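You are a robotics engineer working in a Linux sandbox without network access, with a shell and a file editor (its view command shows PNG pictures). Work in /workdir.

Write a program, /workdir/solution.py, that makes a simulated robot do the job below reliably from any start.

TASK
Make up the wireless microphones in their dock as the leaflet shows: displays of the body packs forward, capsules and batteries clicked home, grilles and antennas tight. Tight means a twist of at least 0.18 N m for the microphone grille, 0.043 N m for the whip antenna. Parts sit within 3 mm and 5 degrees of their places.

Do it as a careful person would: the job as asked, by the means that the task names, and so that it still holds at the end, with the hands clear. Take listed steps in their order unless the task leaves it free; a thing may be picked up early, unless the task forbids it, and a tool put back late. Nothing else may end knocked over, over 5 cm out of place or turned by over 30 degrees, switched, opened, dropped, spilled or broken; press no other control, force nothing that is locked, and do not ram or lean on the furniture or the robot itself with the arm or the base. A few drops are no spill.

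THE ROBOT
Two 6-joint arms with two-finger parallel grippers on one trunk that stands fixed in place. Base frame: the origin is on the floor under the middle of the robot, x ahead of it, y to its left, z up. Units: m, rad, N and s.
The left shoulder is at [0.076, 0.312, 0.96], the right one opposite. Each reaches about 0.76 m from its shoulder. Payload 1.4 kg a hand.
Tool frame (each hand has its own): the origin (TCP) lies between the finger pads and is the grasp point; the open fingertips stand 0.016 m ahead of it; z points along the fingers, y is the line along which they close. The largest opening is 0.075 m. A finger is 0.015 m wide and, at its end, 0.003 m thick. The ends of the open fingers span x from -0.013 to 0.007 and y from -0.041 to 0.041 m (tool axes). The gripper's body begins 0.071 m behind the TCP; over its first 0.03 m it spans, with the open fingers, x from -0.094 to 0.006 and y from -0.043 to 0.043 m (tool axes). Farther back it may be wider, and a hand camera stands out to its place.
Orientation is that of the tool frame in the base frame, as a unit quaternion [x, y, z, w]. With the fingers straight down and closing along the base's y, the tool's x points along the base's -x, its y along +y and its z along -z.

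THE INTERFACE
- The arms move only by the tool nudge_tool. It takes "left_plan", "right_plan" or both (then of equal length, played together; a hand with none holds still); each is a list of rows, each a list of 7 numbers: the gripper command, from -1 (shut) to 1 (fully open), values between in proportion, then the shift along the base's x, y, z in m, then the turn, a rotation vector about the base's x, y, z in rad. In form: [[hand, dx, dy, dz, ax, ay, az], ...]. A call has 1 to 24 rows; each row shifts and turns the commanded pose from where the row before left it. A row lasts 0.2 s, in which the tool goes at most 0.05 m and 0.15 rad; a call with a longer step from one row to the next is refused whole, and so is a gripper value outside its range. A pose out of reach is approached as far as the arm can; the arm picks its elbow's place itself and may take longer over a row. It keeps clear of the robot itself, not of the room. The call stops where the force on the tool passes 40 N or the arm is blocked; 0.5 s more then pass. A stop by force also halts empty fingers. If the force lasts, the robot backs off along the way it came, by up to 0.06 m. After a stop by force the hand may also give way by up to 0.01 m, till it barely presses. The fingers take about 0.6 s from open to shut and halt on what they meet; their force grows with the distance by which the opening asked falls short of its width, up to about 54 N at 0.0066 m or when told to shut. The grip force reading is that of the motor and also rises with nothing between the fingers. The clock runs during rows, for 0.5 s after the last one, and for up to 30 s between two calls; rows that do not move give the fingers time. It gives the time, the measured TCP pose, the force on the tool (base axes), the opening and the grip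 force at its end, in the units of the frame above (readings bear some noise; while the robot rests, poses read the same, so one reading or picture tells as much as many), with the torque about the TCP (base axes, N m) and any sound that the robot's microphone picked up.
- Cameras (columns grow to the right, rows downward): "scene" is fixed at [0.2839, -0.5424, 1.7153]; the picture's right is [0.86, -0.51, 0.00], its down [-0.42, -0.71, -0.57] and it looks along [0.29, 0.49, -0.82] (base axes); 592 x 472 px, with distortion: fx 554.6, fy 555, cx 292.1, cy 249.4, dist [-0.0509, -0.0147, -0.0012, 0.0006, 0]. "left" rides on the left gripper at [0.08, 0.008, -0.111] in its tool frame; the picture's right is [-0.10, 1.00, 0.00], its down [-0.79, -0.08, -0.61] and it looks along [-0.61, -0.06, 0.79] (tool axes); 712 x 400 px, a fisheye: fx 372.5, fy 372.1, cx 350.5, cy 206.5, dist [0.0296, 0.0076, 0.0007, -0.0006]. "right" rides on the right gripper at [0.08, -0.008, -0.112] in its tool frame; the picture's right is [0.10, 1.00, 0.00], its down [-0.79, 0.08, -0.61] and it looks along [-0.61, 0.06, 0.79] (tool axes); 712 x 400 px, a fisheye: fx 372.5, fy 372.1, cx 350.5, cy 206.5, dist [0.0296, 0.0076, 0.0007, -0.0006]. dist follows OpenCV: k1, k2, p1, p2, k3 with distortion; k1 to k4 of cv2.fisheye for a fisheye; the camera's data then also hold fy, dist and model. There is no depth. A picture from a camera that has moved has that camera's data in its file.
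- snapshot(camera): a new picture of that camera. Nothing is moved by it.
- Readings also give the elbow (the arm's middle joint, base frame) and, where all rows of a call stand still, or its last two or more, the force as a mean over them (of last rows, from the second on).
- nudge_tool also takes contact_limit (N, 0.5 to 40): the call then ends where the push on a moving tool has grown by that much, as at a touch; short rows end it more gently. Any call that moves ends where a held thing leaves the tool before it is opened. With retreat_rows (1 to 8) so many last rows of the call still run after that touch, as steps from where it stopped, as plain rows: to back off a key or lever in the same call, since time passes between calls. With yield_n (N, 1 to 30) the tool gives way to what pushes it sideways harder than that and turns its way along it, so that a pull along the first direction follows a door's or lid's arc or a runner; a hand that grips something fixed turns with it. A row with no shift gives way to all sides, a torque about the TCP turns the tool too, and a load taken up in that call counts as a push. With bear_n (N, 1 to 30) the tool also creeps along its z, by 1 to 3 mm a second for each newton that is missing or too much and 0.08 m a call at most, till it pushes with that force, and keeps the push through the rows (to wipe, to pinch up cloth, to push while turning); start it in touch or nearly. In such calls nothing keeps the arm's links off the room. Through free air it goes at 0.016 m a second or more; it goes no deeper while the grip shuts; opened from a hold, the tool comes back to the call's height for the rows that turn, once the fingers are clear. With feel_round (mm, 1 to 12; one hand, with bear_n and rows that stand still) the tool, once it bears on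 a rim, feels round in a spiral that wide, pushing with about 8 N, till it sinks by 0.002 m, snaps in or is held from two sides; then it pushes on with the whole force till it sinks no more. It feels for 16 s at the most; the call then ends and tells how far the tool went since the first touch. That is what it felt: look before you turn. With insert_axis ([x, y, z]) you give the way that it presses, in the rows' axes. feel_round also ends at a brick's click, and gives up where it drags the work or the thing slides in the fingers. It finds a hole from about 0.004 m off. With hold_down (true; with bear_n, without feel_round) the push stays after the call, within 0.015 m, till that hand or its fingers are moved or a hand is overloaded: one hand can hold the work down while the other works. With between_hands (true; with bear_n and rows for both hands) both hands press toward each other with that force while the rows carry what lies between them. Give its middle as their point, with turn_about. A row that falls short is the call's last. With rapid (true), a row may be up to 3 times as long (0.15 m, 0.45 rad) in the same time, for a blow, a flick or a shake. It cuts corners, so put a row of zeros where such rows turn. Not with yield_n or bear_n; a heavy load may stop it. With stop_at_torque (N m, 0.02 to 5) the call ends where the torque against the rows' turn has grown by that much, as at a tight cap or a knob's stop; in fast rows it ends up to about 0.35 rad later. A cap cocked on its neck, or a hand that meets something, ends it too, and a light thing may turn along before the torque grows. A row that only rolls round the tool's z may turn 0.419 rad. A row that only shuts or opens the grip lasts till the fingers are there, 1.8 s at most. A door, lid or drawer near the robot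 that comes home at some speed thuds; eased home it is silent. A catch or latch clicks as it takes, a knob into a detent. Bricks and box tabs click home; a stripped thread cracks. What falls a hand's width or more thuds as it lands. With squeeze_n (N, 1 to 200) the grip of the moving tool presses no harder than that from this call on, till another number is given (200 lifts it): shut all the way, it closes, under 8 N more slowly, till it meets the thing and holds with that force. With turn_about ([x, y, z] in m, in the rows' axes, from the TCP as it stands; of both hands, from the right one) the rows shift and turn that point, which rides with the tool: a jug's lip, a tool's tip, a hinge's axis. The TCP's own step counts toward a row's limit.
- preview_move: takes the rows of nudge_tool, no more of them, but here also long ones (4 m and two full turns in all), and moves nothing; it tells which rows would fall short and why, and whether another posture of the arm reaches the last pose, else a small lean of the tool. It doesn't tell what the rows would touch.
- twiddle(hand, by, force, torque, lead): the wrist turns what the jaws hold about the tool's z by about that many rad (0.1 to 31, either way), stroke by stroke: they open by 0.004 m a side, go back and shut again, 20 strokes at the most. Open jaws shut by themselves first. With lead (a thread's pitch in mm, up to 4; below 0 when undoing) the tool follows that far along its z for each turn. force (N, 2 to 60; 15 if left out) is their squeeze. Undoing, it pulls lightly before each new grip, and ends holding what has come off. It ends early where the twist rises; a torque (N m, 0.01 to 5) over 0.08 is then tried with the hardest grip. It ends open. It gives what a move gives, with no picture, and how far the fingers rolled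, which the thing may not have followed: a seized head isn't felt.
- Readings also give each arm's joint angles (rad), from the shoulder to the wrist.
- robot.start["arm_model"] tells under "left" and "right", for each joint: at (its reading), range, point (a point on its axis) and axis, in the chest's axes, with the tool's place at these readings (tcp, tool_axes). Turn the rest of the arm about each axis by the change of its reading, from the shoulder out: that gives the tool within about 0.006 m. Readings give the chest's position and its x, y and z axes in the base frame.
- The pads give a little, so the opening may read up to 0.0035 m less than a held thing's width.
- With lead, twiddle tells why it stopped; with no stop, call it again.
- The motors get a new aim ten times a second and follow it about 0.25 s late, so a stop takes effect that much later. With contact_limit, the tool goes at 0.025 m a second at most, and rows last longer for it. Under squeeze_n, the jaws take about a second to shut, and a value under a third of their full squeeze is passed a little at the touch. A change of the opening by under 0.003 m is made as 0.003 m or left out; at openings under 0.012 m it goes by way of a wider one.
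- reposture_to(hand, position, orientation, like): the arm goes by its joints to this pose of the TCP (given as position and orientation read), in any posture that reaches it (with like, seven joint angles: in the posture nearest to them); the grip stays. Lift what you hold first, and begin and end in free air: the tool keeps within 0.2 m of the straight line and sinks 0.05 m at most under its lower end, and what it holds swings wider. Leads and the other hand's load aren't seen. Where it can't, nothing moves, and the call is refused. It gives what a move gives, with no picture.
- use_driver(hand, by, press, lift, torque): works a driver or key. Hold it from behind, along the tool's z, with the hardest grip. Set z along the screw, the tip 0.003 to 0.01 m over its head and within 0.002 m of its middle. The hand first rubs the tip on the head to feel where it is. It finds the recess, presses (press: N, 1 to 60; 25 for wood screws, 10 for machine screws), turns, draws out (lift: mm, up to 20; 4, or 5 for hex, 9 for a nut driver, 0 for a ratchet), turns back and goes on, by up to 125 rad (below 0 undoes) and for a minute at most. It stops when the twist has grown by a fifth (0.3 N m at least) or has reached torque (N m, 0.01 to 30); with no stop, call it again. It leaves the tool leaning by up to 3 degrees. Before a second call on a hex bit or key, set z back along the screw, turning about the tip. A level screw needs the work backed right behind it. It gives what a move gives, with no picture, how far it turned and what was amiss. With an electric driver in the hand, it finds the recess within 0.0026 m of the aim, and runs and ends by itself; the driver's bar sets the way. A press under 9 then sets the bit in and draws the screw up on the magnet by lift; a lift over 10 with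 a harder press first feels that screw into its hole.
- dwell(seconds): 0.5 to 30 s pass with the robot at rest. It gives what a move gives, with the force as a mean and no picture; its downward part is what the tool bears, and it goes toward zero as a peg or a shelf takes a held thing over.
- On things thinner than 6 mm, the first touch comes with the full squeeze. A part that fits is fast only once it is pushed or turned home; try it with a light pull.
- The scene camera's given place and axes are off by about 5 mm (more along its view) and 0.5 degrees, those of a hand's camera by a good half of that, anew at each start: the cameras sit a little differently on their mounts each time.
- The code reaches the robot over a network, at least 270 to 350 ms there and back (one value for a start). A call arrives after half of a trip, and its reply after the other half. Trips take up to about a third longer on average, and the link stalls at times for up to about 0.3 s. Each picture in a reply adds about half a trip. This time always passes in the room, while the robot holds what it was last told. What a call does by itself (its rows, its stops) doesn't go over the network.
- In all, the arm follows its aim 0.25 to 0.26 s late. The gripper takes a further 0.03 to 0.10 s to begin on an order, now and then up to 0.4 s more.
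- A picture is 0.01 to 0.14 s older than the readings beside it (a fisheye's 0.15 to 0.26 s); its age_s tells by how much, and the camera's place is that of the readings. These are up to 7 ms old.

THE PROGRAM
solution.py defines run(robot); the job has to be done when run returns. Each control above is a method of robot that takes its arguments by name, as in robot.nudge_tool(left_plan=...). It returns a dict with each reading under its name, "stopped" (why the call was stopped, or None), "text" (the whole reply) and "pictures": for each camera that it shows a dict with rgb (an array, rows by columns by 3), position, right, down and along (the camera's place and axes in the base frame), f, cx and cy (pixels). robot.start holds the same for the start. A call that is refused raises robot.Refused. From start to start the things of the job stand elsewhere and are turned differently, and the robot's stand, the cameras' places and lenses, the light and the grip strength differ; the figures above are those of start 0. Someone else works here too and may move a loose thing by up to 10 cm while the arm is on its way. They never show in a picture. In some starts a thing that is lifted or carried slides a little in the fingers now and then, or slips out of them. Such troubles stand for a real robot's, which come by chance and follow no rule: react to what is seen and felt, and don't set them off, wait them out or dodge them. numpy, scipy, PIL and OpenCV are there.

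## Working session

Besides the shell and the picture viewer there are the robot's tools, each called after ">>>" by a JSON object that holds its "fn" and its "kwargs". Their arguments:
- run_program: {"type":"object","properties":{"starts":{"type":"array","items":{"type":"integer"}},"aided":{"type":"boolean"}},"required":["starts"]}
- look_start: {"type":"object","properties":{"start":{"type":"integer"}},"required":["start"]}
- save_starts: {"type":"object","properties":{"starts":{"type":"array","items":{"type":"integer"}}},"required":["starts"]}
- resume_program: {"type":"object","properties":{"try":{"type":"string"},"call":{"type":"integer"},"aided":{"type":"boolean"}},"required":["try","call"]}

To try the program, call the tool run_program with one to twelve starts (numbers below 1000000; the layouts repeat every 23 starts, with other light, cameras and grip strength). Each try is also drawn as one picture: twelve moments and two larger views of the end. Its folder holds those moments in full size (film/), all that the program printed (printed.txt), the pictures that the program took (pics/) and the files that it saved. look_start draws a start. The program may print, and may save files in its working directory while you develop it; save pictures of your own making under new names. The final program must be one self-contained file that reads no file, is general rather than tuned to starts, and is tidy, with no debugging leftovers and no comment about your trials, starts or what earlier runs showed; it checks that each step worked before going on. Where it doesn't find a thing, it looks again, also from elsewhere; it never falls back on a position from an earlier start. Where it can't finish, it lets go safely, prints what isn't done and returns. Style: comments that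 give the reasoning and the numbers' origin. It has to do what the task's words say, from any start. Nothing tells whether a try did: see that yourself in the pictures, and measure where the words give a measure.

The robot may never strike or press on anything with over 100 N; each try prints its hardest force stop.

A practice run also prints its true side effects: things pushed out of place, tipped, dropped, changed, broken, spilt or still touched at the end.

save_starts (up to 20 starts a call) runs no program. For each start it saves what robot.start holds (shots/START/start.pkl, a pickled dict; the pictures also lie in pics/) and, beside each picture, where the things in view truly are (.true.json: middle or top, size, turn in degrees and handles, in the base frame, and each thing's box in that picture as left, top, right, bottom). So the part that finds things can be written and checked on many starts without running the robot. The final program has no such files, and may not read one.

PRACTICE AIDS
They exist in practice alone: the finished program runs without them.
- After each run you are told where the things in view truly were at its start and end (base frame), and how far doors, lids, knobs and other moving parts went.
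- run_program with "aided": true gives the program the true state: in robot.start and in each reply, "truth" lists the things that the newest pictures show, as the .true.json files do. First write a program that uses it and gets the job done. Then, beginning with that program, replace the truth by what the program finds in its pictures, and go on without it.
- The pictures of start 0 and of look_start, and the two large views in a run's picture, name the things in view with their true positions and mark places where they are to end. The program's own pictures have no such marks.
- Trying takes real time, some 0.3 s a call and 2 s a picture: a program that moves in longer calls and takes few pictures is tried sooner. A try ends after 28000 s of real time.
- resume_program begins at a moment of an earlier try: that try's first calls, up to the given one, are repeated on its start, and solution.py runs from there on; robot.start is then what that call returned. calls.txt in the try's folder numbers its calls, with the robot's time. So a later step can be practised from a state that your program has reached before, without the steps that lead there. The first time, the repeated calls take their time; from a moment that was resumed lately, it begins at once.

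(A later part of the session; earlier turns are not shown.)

```bash
cd /workdir; export OPENBLAS_NUM_THREADS=1 PYTHONPATH=$PYTHONPATH:dev; cat > dev/t68.py <<'E'
# leaflet candidates per look
import sys,fnd
from fnd import *
import builtins; print=builtins.print
name=sys.argv[2] if len(sys.argv)>2 else 'leaflet'
of=G['fit_alone']; 
def fa(view,shape,T,play,screens):
    r=of(view,shape,T,play,screens)
    if shape.name==name: print('      fit',np.round(r[0][:2,3],3),'yaw %.0f'%(np.arctan2(r[0][1,0],r[0][0,0])/DEG),'len %.0f agreed %.2f'%(r[1],r[2]),'free %.2f'%CAN[0].stands_free(shape,r[0]))
    return r
G['fit_alone']=fa
oo=Sight.offers; CAN=[None]
def offers(s,canvas,thing,guesses):
    CAN[0]=canvas; r=oo(s,canvas,thing,guesses)
    if thing.name==name and not getattr(canvas,'told',0):
        canvas.told=1
        R=canvas.rate(thing.shape,np.reshape([T for _,T,_ in guesses],(-1,4,4)))
        for (o,T,p),x in list(zip(guesses,map(Rating._make,zip(*R))))[:2]: print('    guess',np.round(T[:2,3],3),'yaw %.0f'%(np.arctan2(T[1,0],T[0,0])/DEG),' '.join('%s %.2f'%kv for kv in x._asdict().items()))
    return r
Sight.offers=offers
G['print']=lambda *a,**k:None
r=Replay(sys.argv[1]); print([(t['centre'],t['yaw']) for t in r.truth if name in t['name']])
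replay(sys.argv[1],True)
E
python3 dev/t68.py 32 | cut -c1-200
```

```text
[]
    guess [0.8 0.3] yaw -144 evidence 16561.27 size 27306.80 shown 0.62 match 0.81 bare 0.18
    guess [0.7 0.3] yaw -168 evidence 13798.16 size 45784.55 shown 0.94 match 0.61 bare 0.31
      fit [0.8 0.3] yaw -145 len 110 agreed 0.13 free 0.62
      fit [0.9 0.1] yaw 38 len 152 agreed 0.12 free 0.55
      fit [0.8 0.3] yaw -170 len 137 agreed 0.28 free 0.60
      fit [0.8 0.2] yaw -115 len 107 agreed 0.32 free 0.48
      fit [0.9 0.1] yaw 10 len 169 agreed 0.25 free 0.49
      fit [0.9 0.1] yaw 62 len 142 agreed 0.23 free 0.52
      fit [0.8 0.2] yaw -133 len 94 agreed 0.29 free 0.42
      fit [1.  0.1] yaw 45 len 82 agreed 0.26 free 0.37
      fit [0.9 0.3] yaw -168 len 117 agreed 0.23 free 0.50
      fit [0.8 0.2] yaw -110 len 105 agreed 0.38 free 0.45
      fit [0.9 0.1] yaw 18 len 135 agreed 0.15 free 0.47
      fit [1.  0.1] yaw 66 len 110 agreed 0.26 free 0.35
      fit [0.7 0.2] yaw -171 len 154 agreed 0.44 free 0.58
      fit [0.7 0.1] yaw 13 len 225 agreed 0.30 free 0.48
      fit [0.7 0.2] yaw 174 len 196 agreed 0.26 free 0.61
      fit [0.7 0.3] yaw -155 len 145 agreed 0.26 free 0.60
      fit [0.7 0. ] yaw -8 len 219 agreed 0.21 free 0.40
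      fit [0.8 0.1] yaw 24 len 229 agreed 0.28 free 0.61
      fit [0.9 0.2] yaw -161 len 90 agreed 0.41 free 0.36
      fit [ 1. -0.] yaw 23 len 54 agreed 0.47 free 0.30
      fit [1.  0.1] yaw -176 len 92 agreed 0.43 free 0.35
      fit [0.9 0.1] yaw -134 len 84 agreed 0.36 free 0.30
      fit [ 1. -0.] yaw -1 len 52 agreed 0.54 free 0.40
      fit [ 1. -0.] yaw 48 len 59 agreed 0.42 free 0.27
0 scene 7.5s lost ['leaflet', 'holder', 'capsule', 'grille', 'antenna', 'battery', 'antenna', 'battery'] | off ['beige pack 2 yaw+6', 'black pack 1 yaw-4'] | poor []
    guess [0.6 0.3] yaw -132 evidence 721.27 size 64688.17 shown 0.70 match 0.49 bare 0.48
    guess [0.8 0.2] yaw -109 evidence 22647.72 size 32423.60 shown 0.48 match 0.84 bare 0.09
      fit [0.7 0.1] yaw -95 len 116 agreed 0.99 free 0.69
      fit [0.9 0.1] yaw 86 len 220 agreed 0.55 free 0.65
      fit [0.8 0.1] yaw -126 len 105 agreed 0.31 free 0.43
      fit [0.8 0.1] yaw -89 len 114 agreed 0.62 free 0.45
      fit [ 0.9 -0. ] yaw 52 len 218 agreed 0.27 free 0.43
      fit [0.9 0.1] yaw 91 len 205 agreed 0.48 free 0.38
      fit [0.8 0.2] yaw -95 len 102 agreed 0.64 free 0.67
      fit [1.  0.1] yaw 82 len 189 agreed 0.41 free 0.50
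      fit [0.8 0.2] yaw -129 len 131 agreed 0.15 free 0.44
      fit [0.8 0.2] yaw -89 len 105 agreed 0.41 free 0.43
      fit [1.  0.1] yaw 59 len 175 agreed 0.30 free 0.51
      fit [0.9 0.1] yaw 87 len 194 agreed 0.51 free 0.64
1 left 13.8s lost ['leaflet', 'holder', 'capsule', 'grille', 'antenna', 'battery', 'antenna', 'battery'] | off ['beige pack 3 yaw+4', 'black pack 3 yaw-4'] | poor ['handle 72/0.39']
    guess [0.5 0.1] yaw -99 evidence 13319.32 size 49106.35 shown 0.54 match 0.62 bare 0.31
    guess [0.5 0.4] yaw 142 evidence -6399.60 size 22327.88 shown 0.35 match 0.29 bare 0.68
      fit [0.5 0.1] yaw -97 len 64 agreed 0.14 free 0.62
      fit [0.7 0.1] yaw 88 len 143 agreed 0.29 free 0.53
      fit [0.6 0.2] yaw -121 len 45 agreed 0.30 free 0.58
      fit [0.6 0.1] yaw -66 len 43 agreed 0.15 free 0.50
      fit [0.7 0. ] yaw 53 len 114 agreed 0.20 free 0.56
      fit [0.7 0.1] yaw 102 len 128 agreed 0.32 free 0.42
      fit [0.9 0.1] yaw -159 len 96 agreed 0.19 free 0.60
      fit [ 0.9 -0.1] yaw 15 len 105 agreed 0.31 free 0.75
      fit [0.9 0.1] yaw 170 len 107 agreed 0.24 free 0.47
      fit [0.8 0. ] yaw -138 len 66 agreed 0.17 free 0.57
      fit [ 0.9 -0.1] yaw 0 len 92 agreed 0.38 free 0.37
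      fit [ 1.  -0.1] yaw 47 len 79 agreed 0.34 free 0.48
      fit [0.9 0. ] yaw -173 len 81 agreed 0.19 free 0.45
      fit [ 0.9 -0.1] yaw 4 len 93 agreed 0.39 free 0.52
      fit [1. 0.] yaw 171 len 109 agreed 0.48 free 0.45
      fit [0.8 0. ] yaw -152 len 88 agreed 0.22 free 0.58
      fit [ 0.9 -0.2] yaw -15 len 120 agreed 0.27 free 0.43
      fit [ 0.9 -0.1] yaw 33 len 76 agreed 0.19 free 0.51
2 left 19.3s lost ['leaflet', 'holder', 'capsule', 'grille', 'antenna', 'battery', 'antenna', 'battery'] | off ['beige pack 3 yaw+4', 'black pack 4 yaw-4'] | poor []
    guess [ 0.3 -0.1] yaw 62 evidence 577.90 size 2460.41 shown 0.04 match 0.59 bare 0.41
    guess [0.6 0. ] yaw -15 evidence -7725.11 size 20659.33 shown 0.61 match 0.27 bare 0.61
      fit [0.7 0.1] yaw -98 len 100 agreed 0.89 free 0.60
      fit [0.9 0. ] yaw 72 len 123 agreed 0.44 free 0.49
      fit [0.7 0.1] yaw -125 len 109 agreed 0.35 free 0.55
      fit [0.7 0.1] yaw -96 len 110 agreed 0.98 free 0.70
      fit [0.9 0. ] yaw 55 len 131 agreed 0.35 free 0.45
      fit [0.9 0.1] yaw 89 len 129 agreed 0.71 free 0.53
3 left 23.2s lost ['leaflet', 'grille', 'battery'] | off ['beige pack 3 yaw+4', 'black pack 4 yaw-4'] | poor []
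    guess [0.8 0.1] yaw -138 evidence 283.16 size 287.12 shown 0.01 match 1.00 bare 0.00
4 left 23.8s lost ['leaflet', 'grille', 'battery'] | off ['beige pack 3 yaw+4', 'black pack 4 yaw-4'] | poor []
    guess [ 0.6 -0.2] yaw -31 evidence -1346.96 size 48510.01 shown 0.55 match 0.48 bare 0.50
    guess [0.7 0.1] yaw -84 evidence 19843.87 size 27089.07 shown 0.54 match 0.86 bare 0.05
      fit [0.7 0.1] yaw -95 len 166 agreed 0.84 free 0.68
      fit [0.9 0.1] yaw 86 len 191 agreed 0.53 free 0.60
      fit [0.7 0.1] yaw -96 len 169 agreed 0.84 free 0.55
      fit [0.8 0. ] yaw -65 len 124 agreed 0.12 free 0.58
      fit [0.9 0.1] yaw 84 len 182 agreed 0.59 free 0.58
      fit [0.9 0.1] yaw 124 len 153 agreed 0.18 free 0.51
5 right 27.4s lost ['leaflet', 'grille', 'battery'] | off [] | poor ['capsule 12/0.49']
    guess [ 0.6 -0. ] yaw -54 evidence 4579.43 size 36181.27 shown 0.56 match 0.58 bare 0.35
    guess [ 0.6 -0.2] yaw -69 evidence 1857.46 size 41985.62 shown 0.45 match 0.64 bare 0.26
      fit [0.8 0.1] yaw -88 len 94 agreed 0.51 free 0.55
      fit [0.9 0.1] yaw 92 len 104 agreed 0.48 free 0.45
      fit [0.8 0.2] yaw -112 len 132 agreed 0.37 free 0.50
      fit [0.7 0.1] yaw -71 len 93 agreed 0.23 free 0.55
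      fit [0.9 0.1] yaw 71 len 131 agreed 0.34 free 0.48
      fit [0.9 0.2] yaw 109 len 107 agreed 0.23 free 0.59
      fit [0.7 0. ] yaw -94 len 80 agreed 0.87 free 0.63
      fit [0.9 0. ] yaw 87 len 103 agreed 0.79 free 0.59
      fit [0.7 0.1] yaw -109 len 79 agreed 0.42 free 0.57
      fit [ 0.7 -0. ] yaw -70 len 82 agreed 0.15 free 0.66
      fit [0.9 0. ] yaw 74 len 106 agreed 0.40 free 0.48
      fit [0.9 0.1] yaw 108 len 103 agreed 0.31 free 0.50
6 right 29.3s lost ['leaflet'] | off [] | poor []
    guess [ 0.7 -0.1] yaw -26 evidence 3560.99 size 10811.47 shown 0.30 match 0.73 bare 0.15
    guess [ 0.8 -0.1] yaw -31 evidence 3439.15 size 6839.59 shown 0.28 match 0.67 bare 0.15
      fit [ 0.7 -0.1] yaw -16 len 93 agreed 0.32 free 0.62
      fit [0.8 0.1] yaw 160 len 103 agreed 0.37 free 0.64
      fit [ 0.7 -0.1] yaw -53 len 80 agreed 0.12 free 0.76
      fit [ 0.8 -0.1] yaw 2 len 106 agreed 0.32 free 0.74
      fit [0.8 0. ] yaw 135 len 120 agreed 0.17 free 0.74
      fit [0.8 0.1] yaw -179 len 95 agreed 0.46 free 0.74
      fit [ 0.8 -0.1] yaw -31 len 81 agreed 0.13 free 0.65
      fit [0.9 0. ] yaw 152 len 120 agreed 0.20 free 0.61
      fit [ 0.8 -0.1] yaw -55 len 109 agreed 0.20 free 0.61
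      fit [ 0.8 -0.1] yaw -2 len 53 agreed 0.58 free 0.59
      fit [ 0.9 -0. ] yaw 128 len 134 agreed 0.12 free 0.58
      fit [0.8 0.1] yaw -178 len 55 agreed 0.40 free 0.71
7 right 30.6s lost ['leaflet'] | off [] | poor []
    guess [ 0.3 -0.5] yaw 148 evidence -703.95 size 15277.38 shown 0.15 match 0.44 bare 0.56
8 right 30.9s lost ['leaflet'] | off [] | poor []
32 31s rms 1.1 lost ['leaflet'] off []
```

```bash
cd /workdir; sed -n 95,331p src/c_vision.py
```

```text
            met, reach, face = solid.hits(local_eye, local_rays)
            front = reach < depth[near[met]]
            met = near[met[front]]
            depth[met], owner[met] = reach[front], index
            # The light comes from above, so upright faces are darker than level ones.
            colour[met] = solid.colour * (0.66 + 0.34 * solid.normals[face[front]] @ R[2])[:, None]
    return depth, colour, owner


class Edges:
    """Points on the visible edges of some of the bodies, with the change of colour expected across each."""

    def __init__(self, view, bodies, wanted, spacing):
        ends, owner, trust = [np.zeros((0, 2, 3))], [], []
        for index in wanted:
            shape, T = bodies[index]
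            eye = (view.eye - T[:3, 3]) @ T[:3, :3]
            for solid in shape.solids:
                if solid.trust:
                    ends.append(place(T, solid.outline(eye)))
                    owner += [index] * len(ends[-1])
                    trust += [solid.trust] * len(ends[-1])
        ends, owner, trust = np.vstack(ends), np.array(owner, int), np.array(trust)
        length = np.linalg.norm(np.diff(view.project(ends), axis=1)[:, 0], axis=1) / spacing
        count = np.clip(np.floor(length + np.arange(len(length)) * 0.618 % 1), 0, 80).astype(int)
        edge = np.repeat(np.arange(len(count)), count)
        part = (np.arange(len(edge)) - np.repeat(np.cumsum(count) - count, count) + 0.5) / count[edge]
        points = ends[edge, 0] + (ends[edge, 1] - ends[edge, 0]) * part[:, None]
        inside = view.shows(view.project(points))
        points, edge = points[inside], edge[inside]
        pixels, owner = view.project(points), owner[edge]
        along = unit(view.project(points + 1e-4 * unit(ends[edge, 1] - ends[edge, 0])) - pixels)
        normals = np.c_[-along[:, 1], along[:, 0]]
        beside = pixels + np.array([1.2, -1.2, 3, -3])[:, None, None] * normals
        depth, colour, seen = (a.reshape(4, len(points), *a.shape[1:]) for a in render(view.eye, view.rays(beside), bodies))
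        own = np.linalg.norm(points - view.eye, axis=1)
        hidden = ((depth < own - 2 * MM) & (seen != owner)).any(0) | (depth[:2].max(0) < own - 3 * MM)
        change = colour[0] - colour[1]
        unknown = np.isnan(change[:, 0])
        change = np.nan_to_num(change)
        contrast = np.linalg.norm(change, axis=1)
        # An edge within a body that has another close by is easily mistaken for that one.
        crowded = (seen[:2] == owner).all(0) & ~(np.linalg.norm(colour[2:] - colour[:2], axis=2) < 20).all(0)
        keep = ~hidden & ~crowded & ((contrast > 22) | unknown) & (seen[:2] == owner).any(0)
        self.weight = (trust[edge] * np.where(unknown, 0.4, np.minimum(contrast / 70, 1)))[keep]
        self.owner, self.normals = owner[keep], normals[keep]
        # Less likely, either side lies in shade, which about halves its brightness.
        shaded = np.nan_to_num([colour[0] / 2 - colour[1], colour[0] - colour[1] / 2])
        self.changes = np.array([unit(change), *0.85 * unit(shaded)])[:, keep]
        self.local = points[keep]
        for index in np.unique(self.owner):
            self.local[self.owner == index] = place(inverse(bodies[index][1]), self.local[self.owner == index])

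    def points(self, bodies):
        T = np.array([T for _, T in bodies])[self.owner]
        return np.einsum('nij,nj->ni', T[:, :3, :3], self.local) + T[:, :3, 3]

    def search(self, view, pixels, reach):
        """The three best steps of the expected colour across each edge: offsets in pixels, and strengths up to 1."""
        at = np.arange(-np.ceil(reach.max()) - 1.5, np.ceil(reach.max()) + 1.6, 0.5)
        profile = view.colours(pixels[:, None] + at[:, None] * self.normals[:, None])
        slope = profile[:, 2:] - profile[:, :-2]
        size = np.linalg.norm(slope, axis=2)
        agreeing = np.maximum(np.einsum('nsk,cnk->cns', slope, self.changes).max(0), 0) ** 2 / (size + 1e-6)
        score = np.where(self.changes[0].any(1)[:, None], agreeing, size)
        a, b, c = score[:, :-2], score[:, 1:-1], score[:, 2:]
        peak = (b > a) & (b >= c) & (b > 4) & (np.abs(at[2:-2]) <= reach[:, None])
        offset = at[2:-2] + peak * 0.25 * (a - c) / np.minimum(a - 2 * b + c, -1e-6)
        best = np.argsort(-b * peak, axis=1)[:, :3]
        return np.take_along_axis(offset, best, 1), np.minimum(np.take_along_axis(b * peak, best, 1) / 25, 1)


# ----------------------------------------------------------------------------
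# The estimate: one Kalman filter over a tree of frames. Its states are the
# errors of both arms and cameras and the pose of each thing in its parent, so
# a picture of a part in the hand and of its seat sharpens their difference.
# ----------------------------------------------------------------------------
def adjoint(R, origin):
    """Twist (shift at the base's origin, turn) for a shift and turn in axes R about a point."""
    A = np.zeros((6, 6))
    A[:3, :3] = A[3:, 3:] = R
    A[:3, 3:] = np.cross(origin, R.T).T
    return A


class Estimate:
    def __init__(self):
        self.x, self.cov = np.zeros(0), np.zeros((0, 0))

    def add(self, spread, mean=0.0):
        slot = slice(len(self.x), len(self.x) + len(spread))
        self.x, self.cov = np.pad(self.x, (0, len(spread))), np.pad(self.cov, (0, len(spread)))
        self.reset(slot, spread, mean)
        return slot

    def reset(self, slot, spread, mean=0.0):
        self.cov[slot], self.cov[:, slot], self.x[slot] = 0, 0, mean
        self.loosen(slot, spread)

    def loosen(self, slot, spread):
        self.cov[slot, slot] += np.diag(np.square(spread)) if np.ndim(spread) == 1 else spread @ spread.T

    def fade(self, slot, keep, spread):
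        """Let a passing error die away and a new one of that spread take its place."""
        self.x[slot] *= keep
        self.cov.T[:, slot] *= keep
        self.cov[:, slot] *= keep
        self.loosen(slot, np.asarray(spread) * np.sqrt(1 - keep ** 2))

    def observe(self, H, value, noise, credible=np.inf):
        """Values that are off by more than `credible` spreads count the less, the farther off they are."""
        miss, doubt = value - H @ self.x, H @ self.cov @ H.T + np.diag(np.square(noise))
        gain = np.linalg.solve(doubt, H @ self.cov).T / max(miss @ np.linalg.solve(doubt, miss) / credible ** 2, 1)
        if credible < 99: CHI.append(miss @ np.linalg.solve(doubt, miss))  # DEV
        self.x = self.x + gain @ miss
        self.cov = self.cov - gain @ H @ self.cov


def spread_of(shift_mm, turn_deg):
    return np.r_[np.broadcast_to(shift_mm, 3) * MM, np.broadcast_to(turn_deg, 3) * DEG]


class Frame:
    """A pose in a parent frame (None: the room). Its error is counted in the parent's axes."""

    def __init__(self, estimate, parent, local, spread, shape=None):
        self.estimate, self.shape = estimate, shape
        self.slot = estimate.add(spread)
        self.put(parent, local, spread)

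    def put(self, parent, local, spread, pivot=None):
        self.parent, self.origin = parent, local
        self.estimate.reset(self.slot, np.zeros(6))
        self.loosen(spread, pivot)

    def hang_on(self, parent, spread):
        """Change the parent and stay in place."""
        self.put(parent, inverse(parent.T) @ self.T if parent else self.T, spread)

    def loosen(self, spread, pivot=None):
        """Add doubt. Its turns go about `pivot` (in the parent's frame), else about the shape's middle."""
        if pivot is None:
            pivot = place(self.local, self.shape.centre if self.shape else np.zeros(3))
        self.estimate.loosen(self.slot, adjoint(np.eye(3), pivot - self.local[:3, 3]) * spread)

    @property
    def local(self):
        return moved(self.origin, self.estimate.x[self.slot])

    @property
    def T(self):
        return self.parent.T @ self.local if self.parent else self.local

    def rates(self):
        """The frame's twist for each state of the estimate."""
        above = self.parent.T if self.parent else np.eye(4)
        A = self.parent.rates() if self.parent else np.zeros((6, len(self.estimate.x)))
        A[:, self.slot] = adjoint(above[:3, :3], (above @ self.local)[:3, 3])
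        return A


def fit_edges(view, camera, frames, screens):
    """Move the estimate till the frames' edges lie on the picture's.

    `screens` are further (shape, pose) that only hide things. Gives the new covariance and, for each
    frame, the length of edge in view and the share of it that was found.
    """
    estimate, count = camera.estimate, len(frames)
    start, cov, own = estimate.x.copy(), estimate.cov, np.zeros((count, 6))

    def posed():
        view.T = camera.T
        return [(f.shape, moved(f.T, own[i])) for i, f in enumerate(frames)] + screens

    bodies = posed()
    seeing = camera.rates()
    A = np.vstack([f.rates() - seeing for f in frames])
    about = np.array([adjoint(np.eye(3), T[:3, 3]) for _, T in bodies[:count]])
    prior = A @ cov @ A.T
    blocks = [slice(6 * i, 6 * i + 6) for i in range(count)]
    for i, b in enumerate(blocks):
        # Shading and shapes are never modelled exactly, so a picture may have a whole body some 0.4 pixels off.
        middle = place(bodies[i][1], frames[i].shape.centre)
        slack = adjoint(np.eye(3), middle) * spread_of(0.15, 0.25) * max(view.grain(middle) / (0.4 * MM), 1)
        prior[b, b] += slack @ slack.T
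    twist, reach, edges, travel = np.zeros(6 * count), None, None, np.inf
    for final in (False,) * 6 + (True,):
        if travel > 1.5:
            edges, travel = Edges(view, bodies, range(count), 3.0), 0.0
        if not len(edges.owner):
            estimate.x = start
            return cov, np.zeros(count), np.zeros(count)
        points = edges.points(bodies)
        J, pixels = np.einsum('nd,ndk->nk', edges.normals, view.rates(points)), view.project(points)
        mine = [edges.owner == i for i in range(count)]
        if reach is None:
            doubt = [np.sqrt(np.max(np.sum(J[m] @ prior[b, b] * J[m], 1), initial=0)) for m, b in zip(mine, blocks)]
            reach = np.clip(3 * np.array(doubt), 3.0, 36.0)
        offset, strength = edges.search(view, pixels, reach[edges.owner])
        offset += np.sum(J * twist.reshape(-1, 6)[edges.owner], 1)[:, None]
        before = twist
        # Each edge is drawn softly to its candidates; the softness shrinks as the pose settles.
        for softness in np.geomspace(0.6, 0.2, 6):
            scale = np.maximum(softness * reach, 0.6)[edges.owner, None]
            miss = offset - np.sum(J * twist.reshape(-1, 6)[edges.owner], 1)[:, None]
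            share = strength * np.exp(-0.5 * (miss / scale) ** 2)
            share *= edges.weight[:, None] / (share.sum(1, keepdims=True) + 0.1) / (2 * scale) ** 2
            H, pull = np.zeros_like(prior), np.zeros(len(twist))
            for m, b in zip(mine, blocks):
                H[b, b], pull[b] = J[m].T @ (J[m] * share[m].sum(1)[:, None]), J[m].T @ (share * offset)[m].sum(1)
            gain = np.linalg.inv(np.eye(len(twist)) + H @ prior)
            twist = prior @ gain @ pull
        estimate.x = start + cov @ A.T @ gain @ pull
        own = np.linalg.solve(about, (twist - A @ (estimate.x - start)).reshape(-1, 6, 1))[..., 0]
        bodies = posed()
        step = np.abs(np.sum(J * (twist - before).reshape(-1, 6)[edges.owner], 1)).max()
        travel += step
        if final or (reach.max() <= 3.0 and step < 0.5):
            break
        reach = np.maximum(reach * 0.55, 3.0)
    # From close by it shows that the large things' edges are rounded off by a millimetre.
    rounding = np.array([f.shape.solids[0].creases * MM for f in frames])[edges.owner] / view.grain(points)
    found = ((np.abs(miss) < np.maximum(rounding, 1.2)[:, None]) & (strength > 0.2)).any(1)
    length = np.array([edges.weight[m].sum() for m in mine])
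    agreed = np.array([edges.weight[m & found].sum() for m in mine]) / np.maximum(length, 1e-9)
    agreed = np.interp(agreed, [0.06, 1], [0, 1])  # so much is found anywhere
    lever = A @ cov
    cov = cov - lever.T @ gain @ H @ lever
    return (cov + cov.T) / 2, length, agreed


def fit_alone(view, shape, T, play, screens):
    """Fit one shape's edges from a pose on, changing nothing else. Gives its pose, edge length and share found."""
    estimate = Estimate()
    frame = Frame(estimate, None, T, play, shape)
    _, length, agreed = fit_edges(view, Frame(estimate, None, view.T, np.zeros(6)), [frame], screens)
    return frame.T, length[0], agreed[0]
```

```bash
cd /workdir; grep -n "def stands_free" -A16 src/c_vision2.py; grep -n "def distance" -B2 -A10 src/b_shapes.py; grep -n "class Shape" -A32 src/b_shapes.py
```

```text
173:    def stands_free(self, shape, T):
174-        """The share of a body's surroundings that is accounted for: it is low where the body is part of a larger one."""
175-        at = self.covered(shape, T)[0]
176-        around = self.grown(at, 5) & ~self.grown(at, 2)
177-        return np.mean(np.where(self.depth[around] == 0, 0.5, self.misfit[around] < UNEXPLAINED)) if around.any() else 0
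178-
179-    def search(self, shape, rest, allowed, rng):
180-        """The best poses, at up to six places, of a thing that rests in this way.
181-
182-        Random poses are put where pixels have the thing's colours; the best at each place breeds, ever more finely.
183-        """
184-        coarse = (slice(None, None, 2),) * 2
185-        hues, shares = np.unique(swatches(shape)[3], axis=0, return_counts=True)
186-        hopeful = np.any([self.gain(coarse, misfit(self.tints[coarse], hue)) > 0.3 for hue in hues[shares > 0.15 * shares.sum()]], 0)
187-        rows, columns = np.nonzero(hopeful & (self.depth[coarse] > 0))
188-        xy = self.view.on_level(self.view.rays(2 * np.c_[columns, rows]), TABLE_Z + place(rest, shape.centre)[2])[:, :2]
189-        xy = xy[allowed(xy)]
52-        return self.ends[(a != b) | (a & b & self.sharp & self.creases)]
53-
54:    def distance(self, points):
55-        """Signed distance to the solid's bounding box, rounded in plan and all over; if `tapered`, to its faces too."""
56-        in_plan, all_over = self.rounding
57-        d = np.abs(points - self.centre) - self.half + all_over
58-        x, y = d[..., 0] + in_plan, d[..., 1] + in_plan
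59-        r = np.hypot(np.maximum(x, 0), np.maximum(y, 0)) + np.minimum(np.maximum(x, y), 0) - in_plan
60-        z = d[..., 2]
61-        boxed = np.hypot(np.maximum(r, 0), np.maximum(z, 0)) + np.minimum(np.maximum(r, z), 0) - all_over
62-        return np.maximum(boxed, (points @ self.normals.T - self.offsets).max(-1)) if self.tapered else boxed
63-
64-
--
124-        self.skin = skin(solids, lambda p: max(6 * MM, self.radius / 8))
125-
126:    def distance(self, points):
127-        return np.min([s.distance(points) for s in self.solids if not s.flat], 0)
128-
129-
130-# Sizes and colours are measured from close pictures of the parts. Each part's frame has its origin in
131-# the middle of its foot and z up its length, as it stands when assembled.
132-TABLE_Z = 0.742
133-TABLE_COLOUR = np.array([130.0, 165.0, 139.0])
134-GOLD, HOLE, BLACK = (165, 140, 58), (42, 43, 45), (38, 39, 36)
135-SOCKETS, POCKETS, DOCK_TOP = ((-122, 8), (-46, 8)), ((30, 8), (112, 8)), 46
136-
115:class Shape:
116-    """A `mottled` shape shows many other colours besides those of its solids."""
117-
118-    def __init__(self, name, solids, mottled=False):
119-        self.name, self.solids, self.mottled = name, solids, mottled
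120-        low = np.min([s.centre - s.half for s in solids], 0)
121-        high = np.max([s.centre + s.half for s in solids], 0)
122-        self.centre, self.size = (low + high) / 2, high - low
123-        self.radius = max(np.linalg.norm(s.centre - self.centre) + s.radius for s in solids)
124-        self.skin = skin(solids, lambda p: max(6 * MM, self.radius / 8))
125-
126-    def distance(self, points):
127-        return np.min([s.distance(points) for s in self.solids if not s.flat], 0)
128-
129-
130-# Sizes and colours are measured from close pictures of the parts. Each part's frame has its origin in
131-# the middle of its foot and z up its length, as it stands when assembled.
132-TABLE_Z = 0.742
133-TABLE_COLOUR = np.array([130.0, 165.0, 139.0])
134-GOLD, HOLE, BLACK = (165, 140, 58), (42, 43, 45), (38, 39, 36)
135-SOCKETS, POCKETS, DOCK_TOP = ((-122, 8), (-46, 8)), ((30, 8), (112, 8)), 46
136-
137-# The label strip lies along the dock's -y side; its coloured squares tell the channels apart. The lit
138-# walls of the holes blur their rims, so these count for little.
139-DOCK = Shape('dock', [block(161.8, 49.6, 10, 0, DOCK_TOP, (166, 171, 175), creases=True),
140-                      patch((-152, 152), (-45.3, -21.5), DOCK_TOP, (75, 75, 77))]
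141-             + [spot(16, DOCK_TOP, HOLE, at=at, trust=0.2) for at in SOCKETS]
142-             + [patch((x - 33.5, x + 33.5), (y - 12.5, y + 16.4), DOCK_TOP, HOLE, trust=0.2) for x, y in POCKETS]
143-             + [patch((x + 9.2, x + 21.5), (-40.5, -26.3), DOCK_TOP + 0.1, colour)
144-                for x, colour in ((-122, (195, 72, 67)), (-46, (70, 118, 195)), (112, (212, 197, 169)))])
145-HOLDER = Shape('holder', [block(84.3, 28.2, 4, 0, 15.7, (208, 208, 203), creases=True)], mottled=True)
146-HANDLE = Shape('handle', [lathe([(14.3, 0), (14.9, 0.6), (17.1, 135)], (70, 73, 73)),
147-                          lathe([(12.5, 135), (12.5, 154), (11, 156)], (155, 160, 155)), tube(4.6, 156, 163, GOLD)])
```

```bash
cd /workdir; export OPENBLAS_NUM_THREADS=1 PYTHONPATH=$PYTHONPATH:dev; python3 - <<'E'
from ed import edit
edit('src/e_sight.py',
("""        return next(((T, parent) for _, _, T, parent, agreed in sorted(trials, key=lambda trial: -trial[0])
                     if agreed > 0.55 and canvas.stands_free(shape, T) > 0.7), None)
""","""        # The leaflet can't be a piece of something larger, so its edges may make up for unclear surroundings.
        return next(((T, parent) for _, _, T, parent, agreed in sorted(trials, key=lambda trial: -trial[0])
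                     if agreed > 0.55 and canvas.stands_free(shape, T) > 0.7 - max(agreed - 0.8, 0) * (shape is LEAFLET)), None)
"""),
("""                del sought[thing]
        return found
""","""                del sought[thing]
        # Of two things that seem to stand in one place, the smaller is a piece of the larger or its shadow.
        for small, large in product([t for t in self.things if t.parent is None], repeat=2):
            if small.shape.radius < large.shape.radius:
                if large.shape.distance(place(inverse(large.T) @ small.T, small.shape.skin)).min() < -5 * MM:
                    print('   overlap', small.name, large.name)  # DEV
                    self.forget(small)
        return [thing for thing in found if thing in self.things]
"""))
E
timeout 570 dev/fall.sh
```

```text
   align [ 0. -8. -8.] [0. 0. 0. 0. 0. 0.]
   bare leaflet Rating(evidence=array([1801.6]), size=array([19905.3]), shown=array([0.4]), match=array([0.5]), bare=array([0.4]))
   overlap battery holder
   overlap black pack handle
23 10s rms 1.0 lost [] off []
24 19s rms 0.6 lost [] off []
25 10s rms 0.7 lost [] off []
26 23s rms 1.2 lost [] off ['capsule 4']
27 14s rms 0.6 lost [] off []
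28 10s rms 1.7 lost [] off ['grille 3']
30 9s rms 0.8 lost [] off []
31 10s rms 0.8 lost [] off []
32 16s rms 0.9 lost [] off []
33 16s rms 1.1 lost [] off []
34 10s rms 1.6 lost [] off ['handle 3']
50 11s rms 0.6 lost [] off []
52 12s rms 0.8 lost [] off []
58 12s rms 0.6 lost [] off []
59 13s rms 1.1 lost [] off []
60 14s rms 1.2 lost [] off []
61 11s rms 1.2 lost [] off []
62 10s rms 0.9 lost [] off []
64 12s rms 0.8 lost [] off []
65 11s rms 1.0 lost [] off []
66 11s rms 1.2 lost ['capsule'] off []
67 19s rms 0.9 lost [] off ['beige pack 0 yaw-7']
68 10s rms 1.1 lost [] off []
```

```bash
cd /workdir; cat dev/stress.py; cat dev/full.py; cat dev/dbg.py; du -sh runs/05* | tail -20
```

```text
def run(robot):
    job = Job(Spy(robot)); CAP[0] = 5200
    rng = np.random.default_rng(int(robot.start['left_position'][0] * 1e4)); plain = Hands.travel; met = set()
    def travel(h, arm, q):
        if arm.load and arm.load not in met:
            met.add(arm.load)
            if rng.random() < {ANTENNA: .5, BATTERY: .35, BLACK_PACK: .45, BEIGE_PACK: .45}.get(arm.load.shape, .22) and (route := h.world.route(arm, q)):
                path = np.vstack([np.linspace(a, b, int(abs(b - a).max() / .03) + 2)[1:] for a, b in zip([arm.goal] + route, route)])
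                high = np.nonzero(arm.tool(path)[:, 2, 3] > arm.T[2, 3] + rng.uniform(.02, .08))[0]
                k = min(list(high[:1]) + [int(len(path) * rng.uniform(.15, .55))])
                arm.follow(path[:k + 1]); arm.open_to(min(arm.width + .012, WIDEST)); arm.shut(30)
                print('INJECTED drop of', arm.load.name, tr(h.world, arm.load))
                raise Trouble('(injected)')
        return plain(h, arm, q)
    Hands.travel = travel
    job.work()
    builtins.print('t=%.0f calls=%d looks=%d undone=%s' % (job.world.robot.t, job.world.robot.n, LOOKS[0], [s.name for s in job.seats if not s.done]))
def run(robot):
    job = Job(Spy(robot)); job.work()
    builtins.print('t=%.0f calls=%d looks=%d undone=%s' % (job.world.robot.t, job.world.robot.n, LOOKS[0], [s.name for s in job.seats if not s.done]))


# ---------------- development helpers (not in the final program) ----------------
import pickle, time, os
np.set_printoptions(precision=1, suppress=True, linewidth=200)
TRUE_SHAPES = {'charging dock': DOCK, 'parts holder': HOLDER, 'microphone handle': HANDLE, 'red channel ring': RED_RING,
               'blue channel ring': BLUE_RING, 'microphone capsule': CAPSULE, 'microphone grille': GRILLE, 'whip antenna': ANTENNA,
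               'slim battery': BATTERY, 'black body pack': BLACK_PACK, 'beige body pack': BEIGE_PACK, 'leaflet': LEAFLET}
def true_pose(t):
    shape = TRUE_SHAPES[t['name']]; yaw = t['yaw'] * DEG
    if shape is LEAFLET: return shift(*t['centre'][:2], TABLE_Z) @ rot_z(yaw) @ shift(0, -0.0965, 0)
    if t['tilt'] < 20:
        return shift(*t['centre'][:2], t['foot_top_z'][0]) @ rot_z(yaw) @ shift(-shape.centre[0], -shape.centre[1], 0)
    return resting(shape, RESTS[shape][0], t['centre'], yaw + {HANDLE: 90, CAPSULE: 0, BATTERY: -90, ANTENNA: 0}[shape] * DEG)
def things_from_truth(world, truth):
    for t in truth:
        shape = TRUE_SHAPES.get(t['name'])
        if shape and not any(x.shape is shape and np.linalg.norm(x.middle[:2] - t['centre'][:2]) < .02 + .1*(x.shape is LEAFLET) for x in world.things):
            x = next(x for x in world.lost if x.shape is shape); world.lost.remove(x); world.things.append(x); x.rest_on(None, true_pose(t), RESTING)
def overlay(view, bodies, count, scale=2):
    im = cv2.resize(view.rgb, None, fx=scale, fy=scale, interpolation=cv2.INTER_CUBIC)
    e = Edges(view, bodies, range(count), 2.5)
    if len(e.owner):
        for u in (view.project(e.points(bodies)) + 0.5) * scale - 0.5:
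            cv2.circle(im, (int(round(u[0] * 8)), int(round(u[1] * 8))), 5, (255, 255, 0), -1, cv2.LINE_8, 3)
    return im[::-1, ::-1] if view.fisheye else im
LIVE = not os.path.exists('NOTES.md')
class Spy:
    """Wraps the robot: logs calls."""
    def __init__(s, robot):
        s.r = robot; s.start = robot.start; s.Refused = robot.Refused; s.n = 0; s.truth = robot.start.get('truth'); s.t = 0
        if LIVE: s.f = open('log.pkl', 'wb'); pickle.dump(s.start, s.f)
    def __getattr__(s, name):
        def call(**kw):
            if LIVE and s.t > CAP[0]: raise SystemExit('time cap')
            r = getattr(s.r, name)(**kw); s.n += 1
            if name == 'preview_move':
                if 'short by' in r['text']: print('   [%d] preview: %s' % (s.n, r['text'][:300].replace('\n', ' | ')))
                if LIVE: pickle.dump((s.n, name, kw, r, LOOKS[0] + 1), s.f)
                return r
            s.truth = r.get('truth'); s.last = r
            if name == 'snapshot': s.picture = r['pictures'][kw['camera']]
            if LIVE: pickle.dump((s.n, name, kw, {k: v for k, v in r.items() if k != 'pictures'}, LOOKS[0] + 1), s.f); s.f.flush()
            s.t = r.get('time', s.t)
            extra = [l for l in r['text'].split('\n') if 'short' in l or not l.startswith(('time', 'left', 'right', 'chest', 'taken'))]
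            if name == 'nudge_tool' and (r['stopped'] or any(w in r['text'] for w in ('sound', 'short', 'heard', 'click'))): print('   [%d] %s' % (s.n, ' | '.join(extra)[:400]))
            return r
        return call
LOOKS, CAP = [0], [4600]
_look = World.look
def look_logged(self, arm=None):
    t0 = time.process_time(); before = {t: t.T for t in self.things}
    seen = _look(self, arm); LOOKS[0] += 1; k = LOOKS[0]; view = self.view; side = arm.side if arm else 'scene'
    a = arm or self.arms[0]
    bodies = [(t.shape, t.T) for t in self.things] + a.bodies()[::-1] + a.partner.bodies()
    os.makedirs('ov' if LIVE else '/tmp/ov', exist_ok=True)
    cv2.imwrite(('ov/%03d.jpg' if LIVE else '/tmp/ov/%03d.jpg') % k, overlay(view, bodies, len(self.things) + 2)[..., ::-1])
    if LIVE: pickle.dump(dict(picture=self.robot.picture, T=view.T, bodies=[(s.name, T) for s, T in bodies], truth=self.robot.truth, width=a.width, side=side), open('ov/%03d.pkl' % k, 'wb'))
    bad = ['%s %.0f/%.2f' % (f.shape.name, n, a) for f, (n, a) in seen.items() if n > 8 and a < 0.6]
    news = ['-' + t.name for t in before if t not in self.things] + ['+' + t.name for t in self.things if t not in before] + ['~' + t.name for t in self.things if t in before and t.loose and not same_pose(t.shape, before[t], t.T, .008)]
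    print('   look %d [%d] %s %.1fs' % (k, self.robot.n, side, time.process_time() - t0), 'poor:' + ', '.join(bad) if bad else '', ' '.join(news) if k > 2 else '')
    return seen
World.look = look_logged
def vs_truth(world, thing):
    c = [t for t in world.robot.truth or [] if TRUE_SHAPES.get(t['name']) is thing.shape]
    if not c: return 'no truth'
    t = min(c, key=lambda t: np.linalg.norm(t['centre'] - thing.middle))
    return 'true %s c=%s z=%s yaw %s tilt %s; est-true %s' % (thing.name, t['centre'], t['foot_top_z'], t['yaw'], t['tilt'], (thing.middle - t['centre']) * 1e3)
def _ids(robot):
    ids = {k: v for k, v in globals().items() if isinstance(v, (Shape, Grasps, Fit)) or (isinstance(v, type) and v.__module__ == Shape.__module__)}
    ids.update({'f0': FINGERS[0], 'f1': FINGERS[1], 'robot': robot}); ids.update({'fit%d' % i: f for i, f in enumerate(FITS.values())}); return ids
def checkpoint(robot, obj):
    back = {id(v): k for k, v in _ids(robot).items()}
    class P(pickle.Pickler):
        def persistent_id(s, o): return back.get(id(o))
    obj.world.view = None; obj.looks = LOOKS[0]
    if LIVE:
        with open('ck%d.pkl' % robot.n, 'wb') as f: P(f).dump(obj)
    print('CHECKPOINT', robot.n)
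def restore(robot, run, n):
    import glob; ids = _ids(robot)
    class U(pickle.Unpickler):
        def persistent_load(s, k): return ids[k]
    robot.n = n
    job = U(open(glob.glob('/workdir/runs/%s*/ck%d.pkl' % (run, n))[0], 'rb')).load(); LOOKS[0] = getattr(job, 'looks', 0)
    return job
def tr(world, *things):
    out = []
    for thing in things:
        c = [t for t in world.robot.truth or [] if TRUE_SHAPES.get(t['name']) is thing.shape]
        t = min(c, key=lambda t: np.linalg.norm(t['centre'] - thing.middle)) if c else None
        out.append('%s(%.0f %.0f %.0f y%.0f t%.0f)' % (thing.name[:6], *np.array(t['centre']) * 1e3, t['yaw'], t['tilt']) if t else '-')
    return ' '.join(out)
import builtins
_OUT = []
def print(*a, **k):
    if not _OUT: _OUT.append(open('dbg.txt', 'w', buffering=1) if LIVE else None)
    builtins.print(*a, file=_OUT[0])
MISS = []; CHI = []
_learn = Lag.learn
def learn_logged(self, q, lean, lag, travelled):
    MISS.append(np.r_[travelled, jacobian(self.side, q)[:3] @ (self.at(q, lean) - lag) * 1e3]); return _learn(self, q, lean, lag, travelled)
Lag.learn = learn_logged
def lag_report(w):
    M = np.array(MISS); print('chi2 percentiles', np.percentile(CHI or [0], [50, 90, 97, 99, 99.8]))
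    for lo, hi in ((0, .03), (.03, .3), (.3, 9)):
        m = M[(M[:, 0] >= lo) & (M[:, 0] < hi)]
        if len(m): print('moves %.2f-%.2f: n=%d rms' % (lo, hi, len(m)), np.sqrt((m[:, 1:] ** 2).mean(0)), 'max', np.abs(m[:, 1:]).max(0))
    for a in w.arms: print(a.side, a.lag.estimate.x[:24].reshape(4, 6) * 1e3)
16K	runs/054_start125
20K	runs/054_start126
20K	runs/054_start128
8.0K	runs/054_start135
8.0K	runs/055_start123
409M	runs/056_start147
533M	runs/056_start157
479M	runs/056_start159
402M	runs/057_start161
461M	runs/057_start162
434M	runs/057_start163
561M	runs/057_start164
860M	runs/057_start165
443M	runs/057_start166
450M	runs/057_start167
425M	runs/057_start168
418M	runs/057_start169
442M	runs/057_start170
428M	runs/057_start171
418M	runs/057_start172
```

```bash
cd /workdir; export OPENBLAS_NUM_THREADS=1 PYTHONPATH=$PYTHONPATH:dev; for d in runs/056_start* runs/057_start{161,163,166,167,168,169,170,171,172}; do find $d -mindepth 1 -maxdepth 1 ! -name 'dbg.txt' ! -name printed.txt -exec rm -rf {} +; done; du -sh runs; rm -rf dev/src_058; cp -r src dev/src_058; (python3 dev/dry.py 3 > /tmp/d1.txt 2>&1 & python3 dev/dry.py -f0.03 8 > /tmp/d2.txt 2>&1; wait); tail -3 /tmp/d1.txt /tmp/d2.txt; dev/build.sh dev/stress.py; python3 dev/lint.py
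```

```text
2.4G	runs
tail: option used in invalid context -- 3
```

```bash
cd /workdir; tail -n 3 /tmp/d1.txt; tail -n 3 /tmp/d2.txt; tail -n 5 solution.py | cut -c1-150; free -m
```

```text
L3 cpu 141 t 2224 looks 224:   relocate beige pack []
L8 cpu 105 t 2468 looks 232: (slip grille) | CH2 grille: the grille slipped out of the left hand | (slip battery) | CH3 battery: the battery slipped out of the right hand
                raise Trouble('(injected)')
        return plain(h, arm, q)
    Hands.travel = travel
    job.work()
    builtins.print('t=%.0f calls=%d looks=%d undone=%s' % (job.world.robot.t, job.world.robot.n, LOOKS[0], [s.name for s in job.seats if not s.done]))
               total        used        free      shared  buff/cache   available
Mem:            3984         363        3202          13         674        3621
Swap:              0           0           0
```

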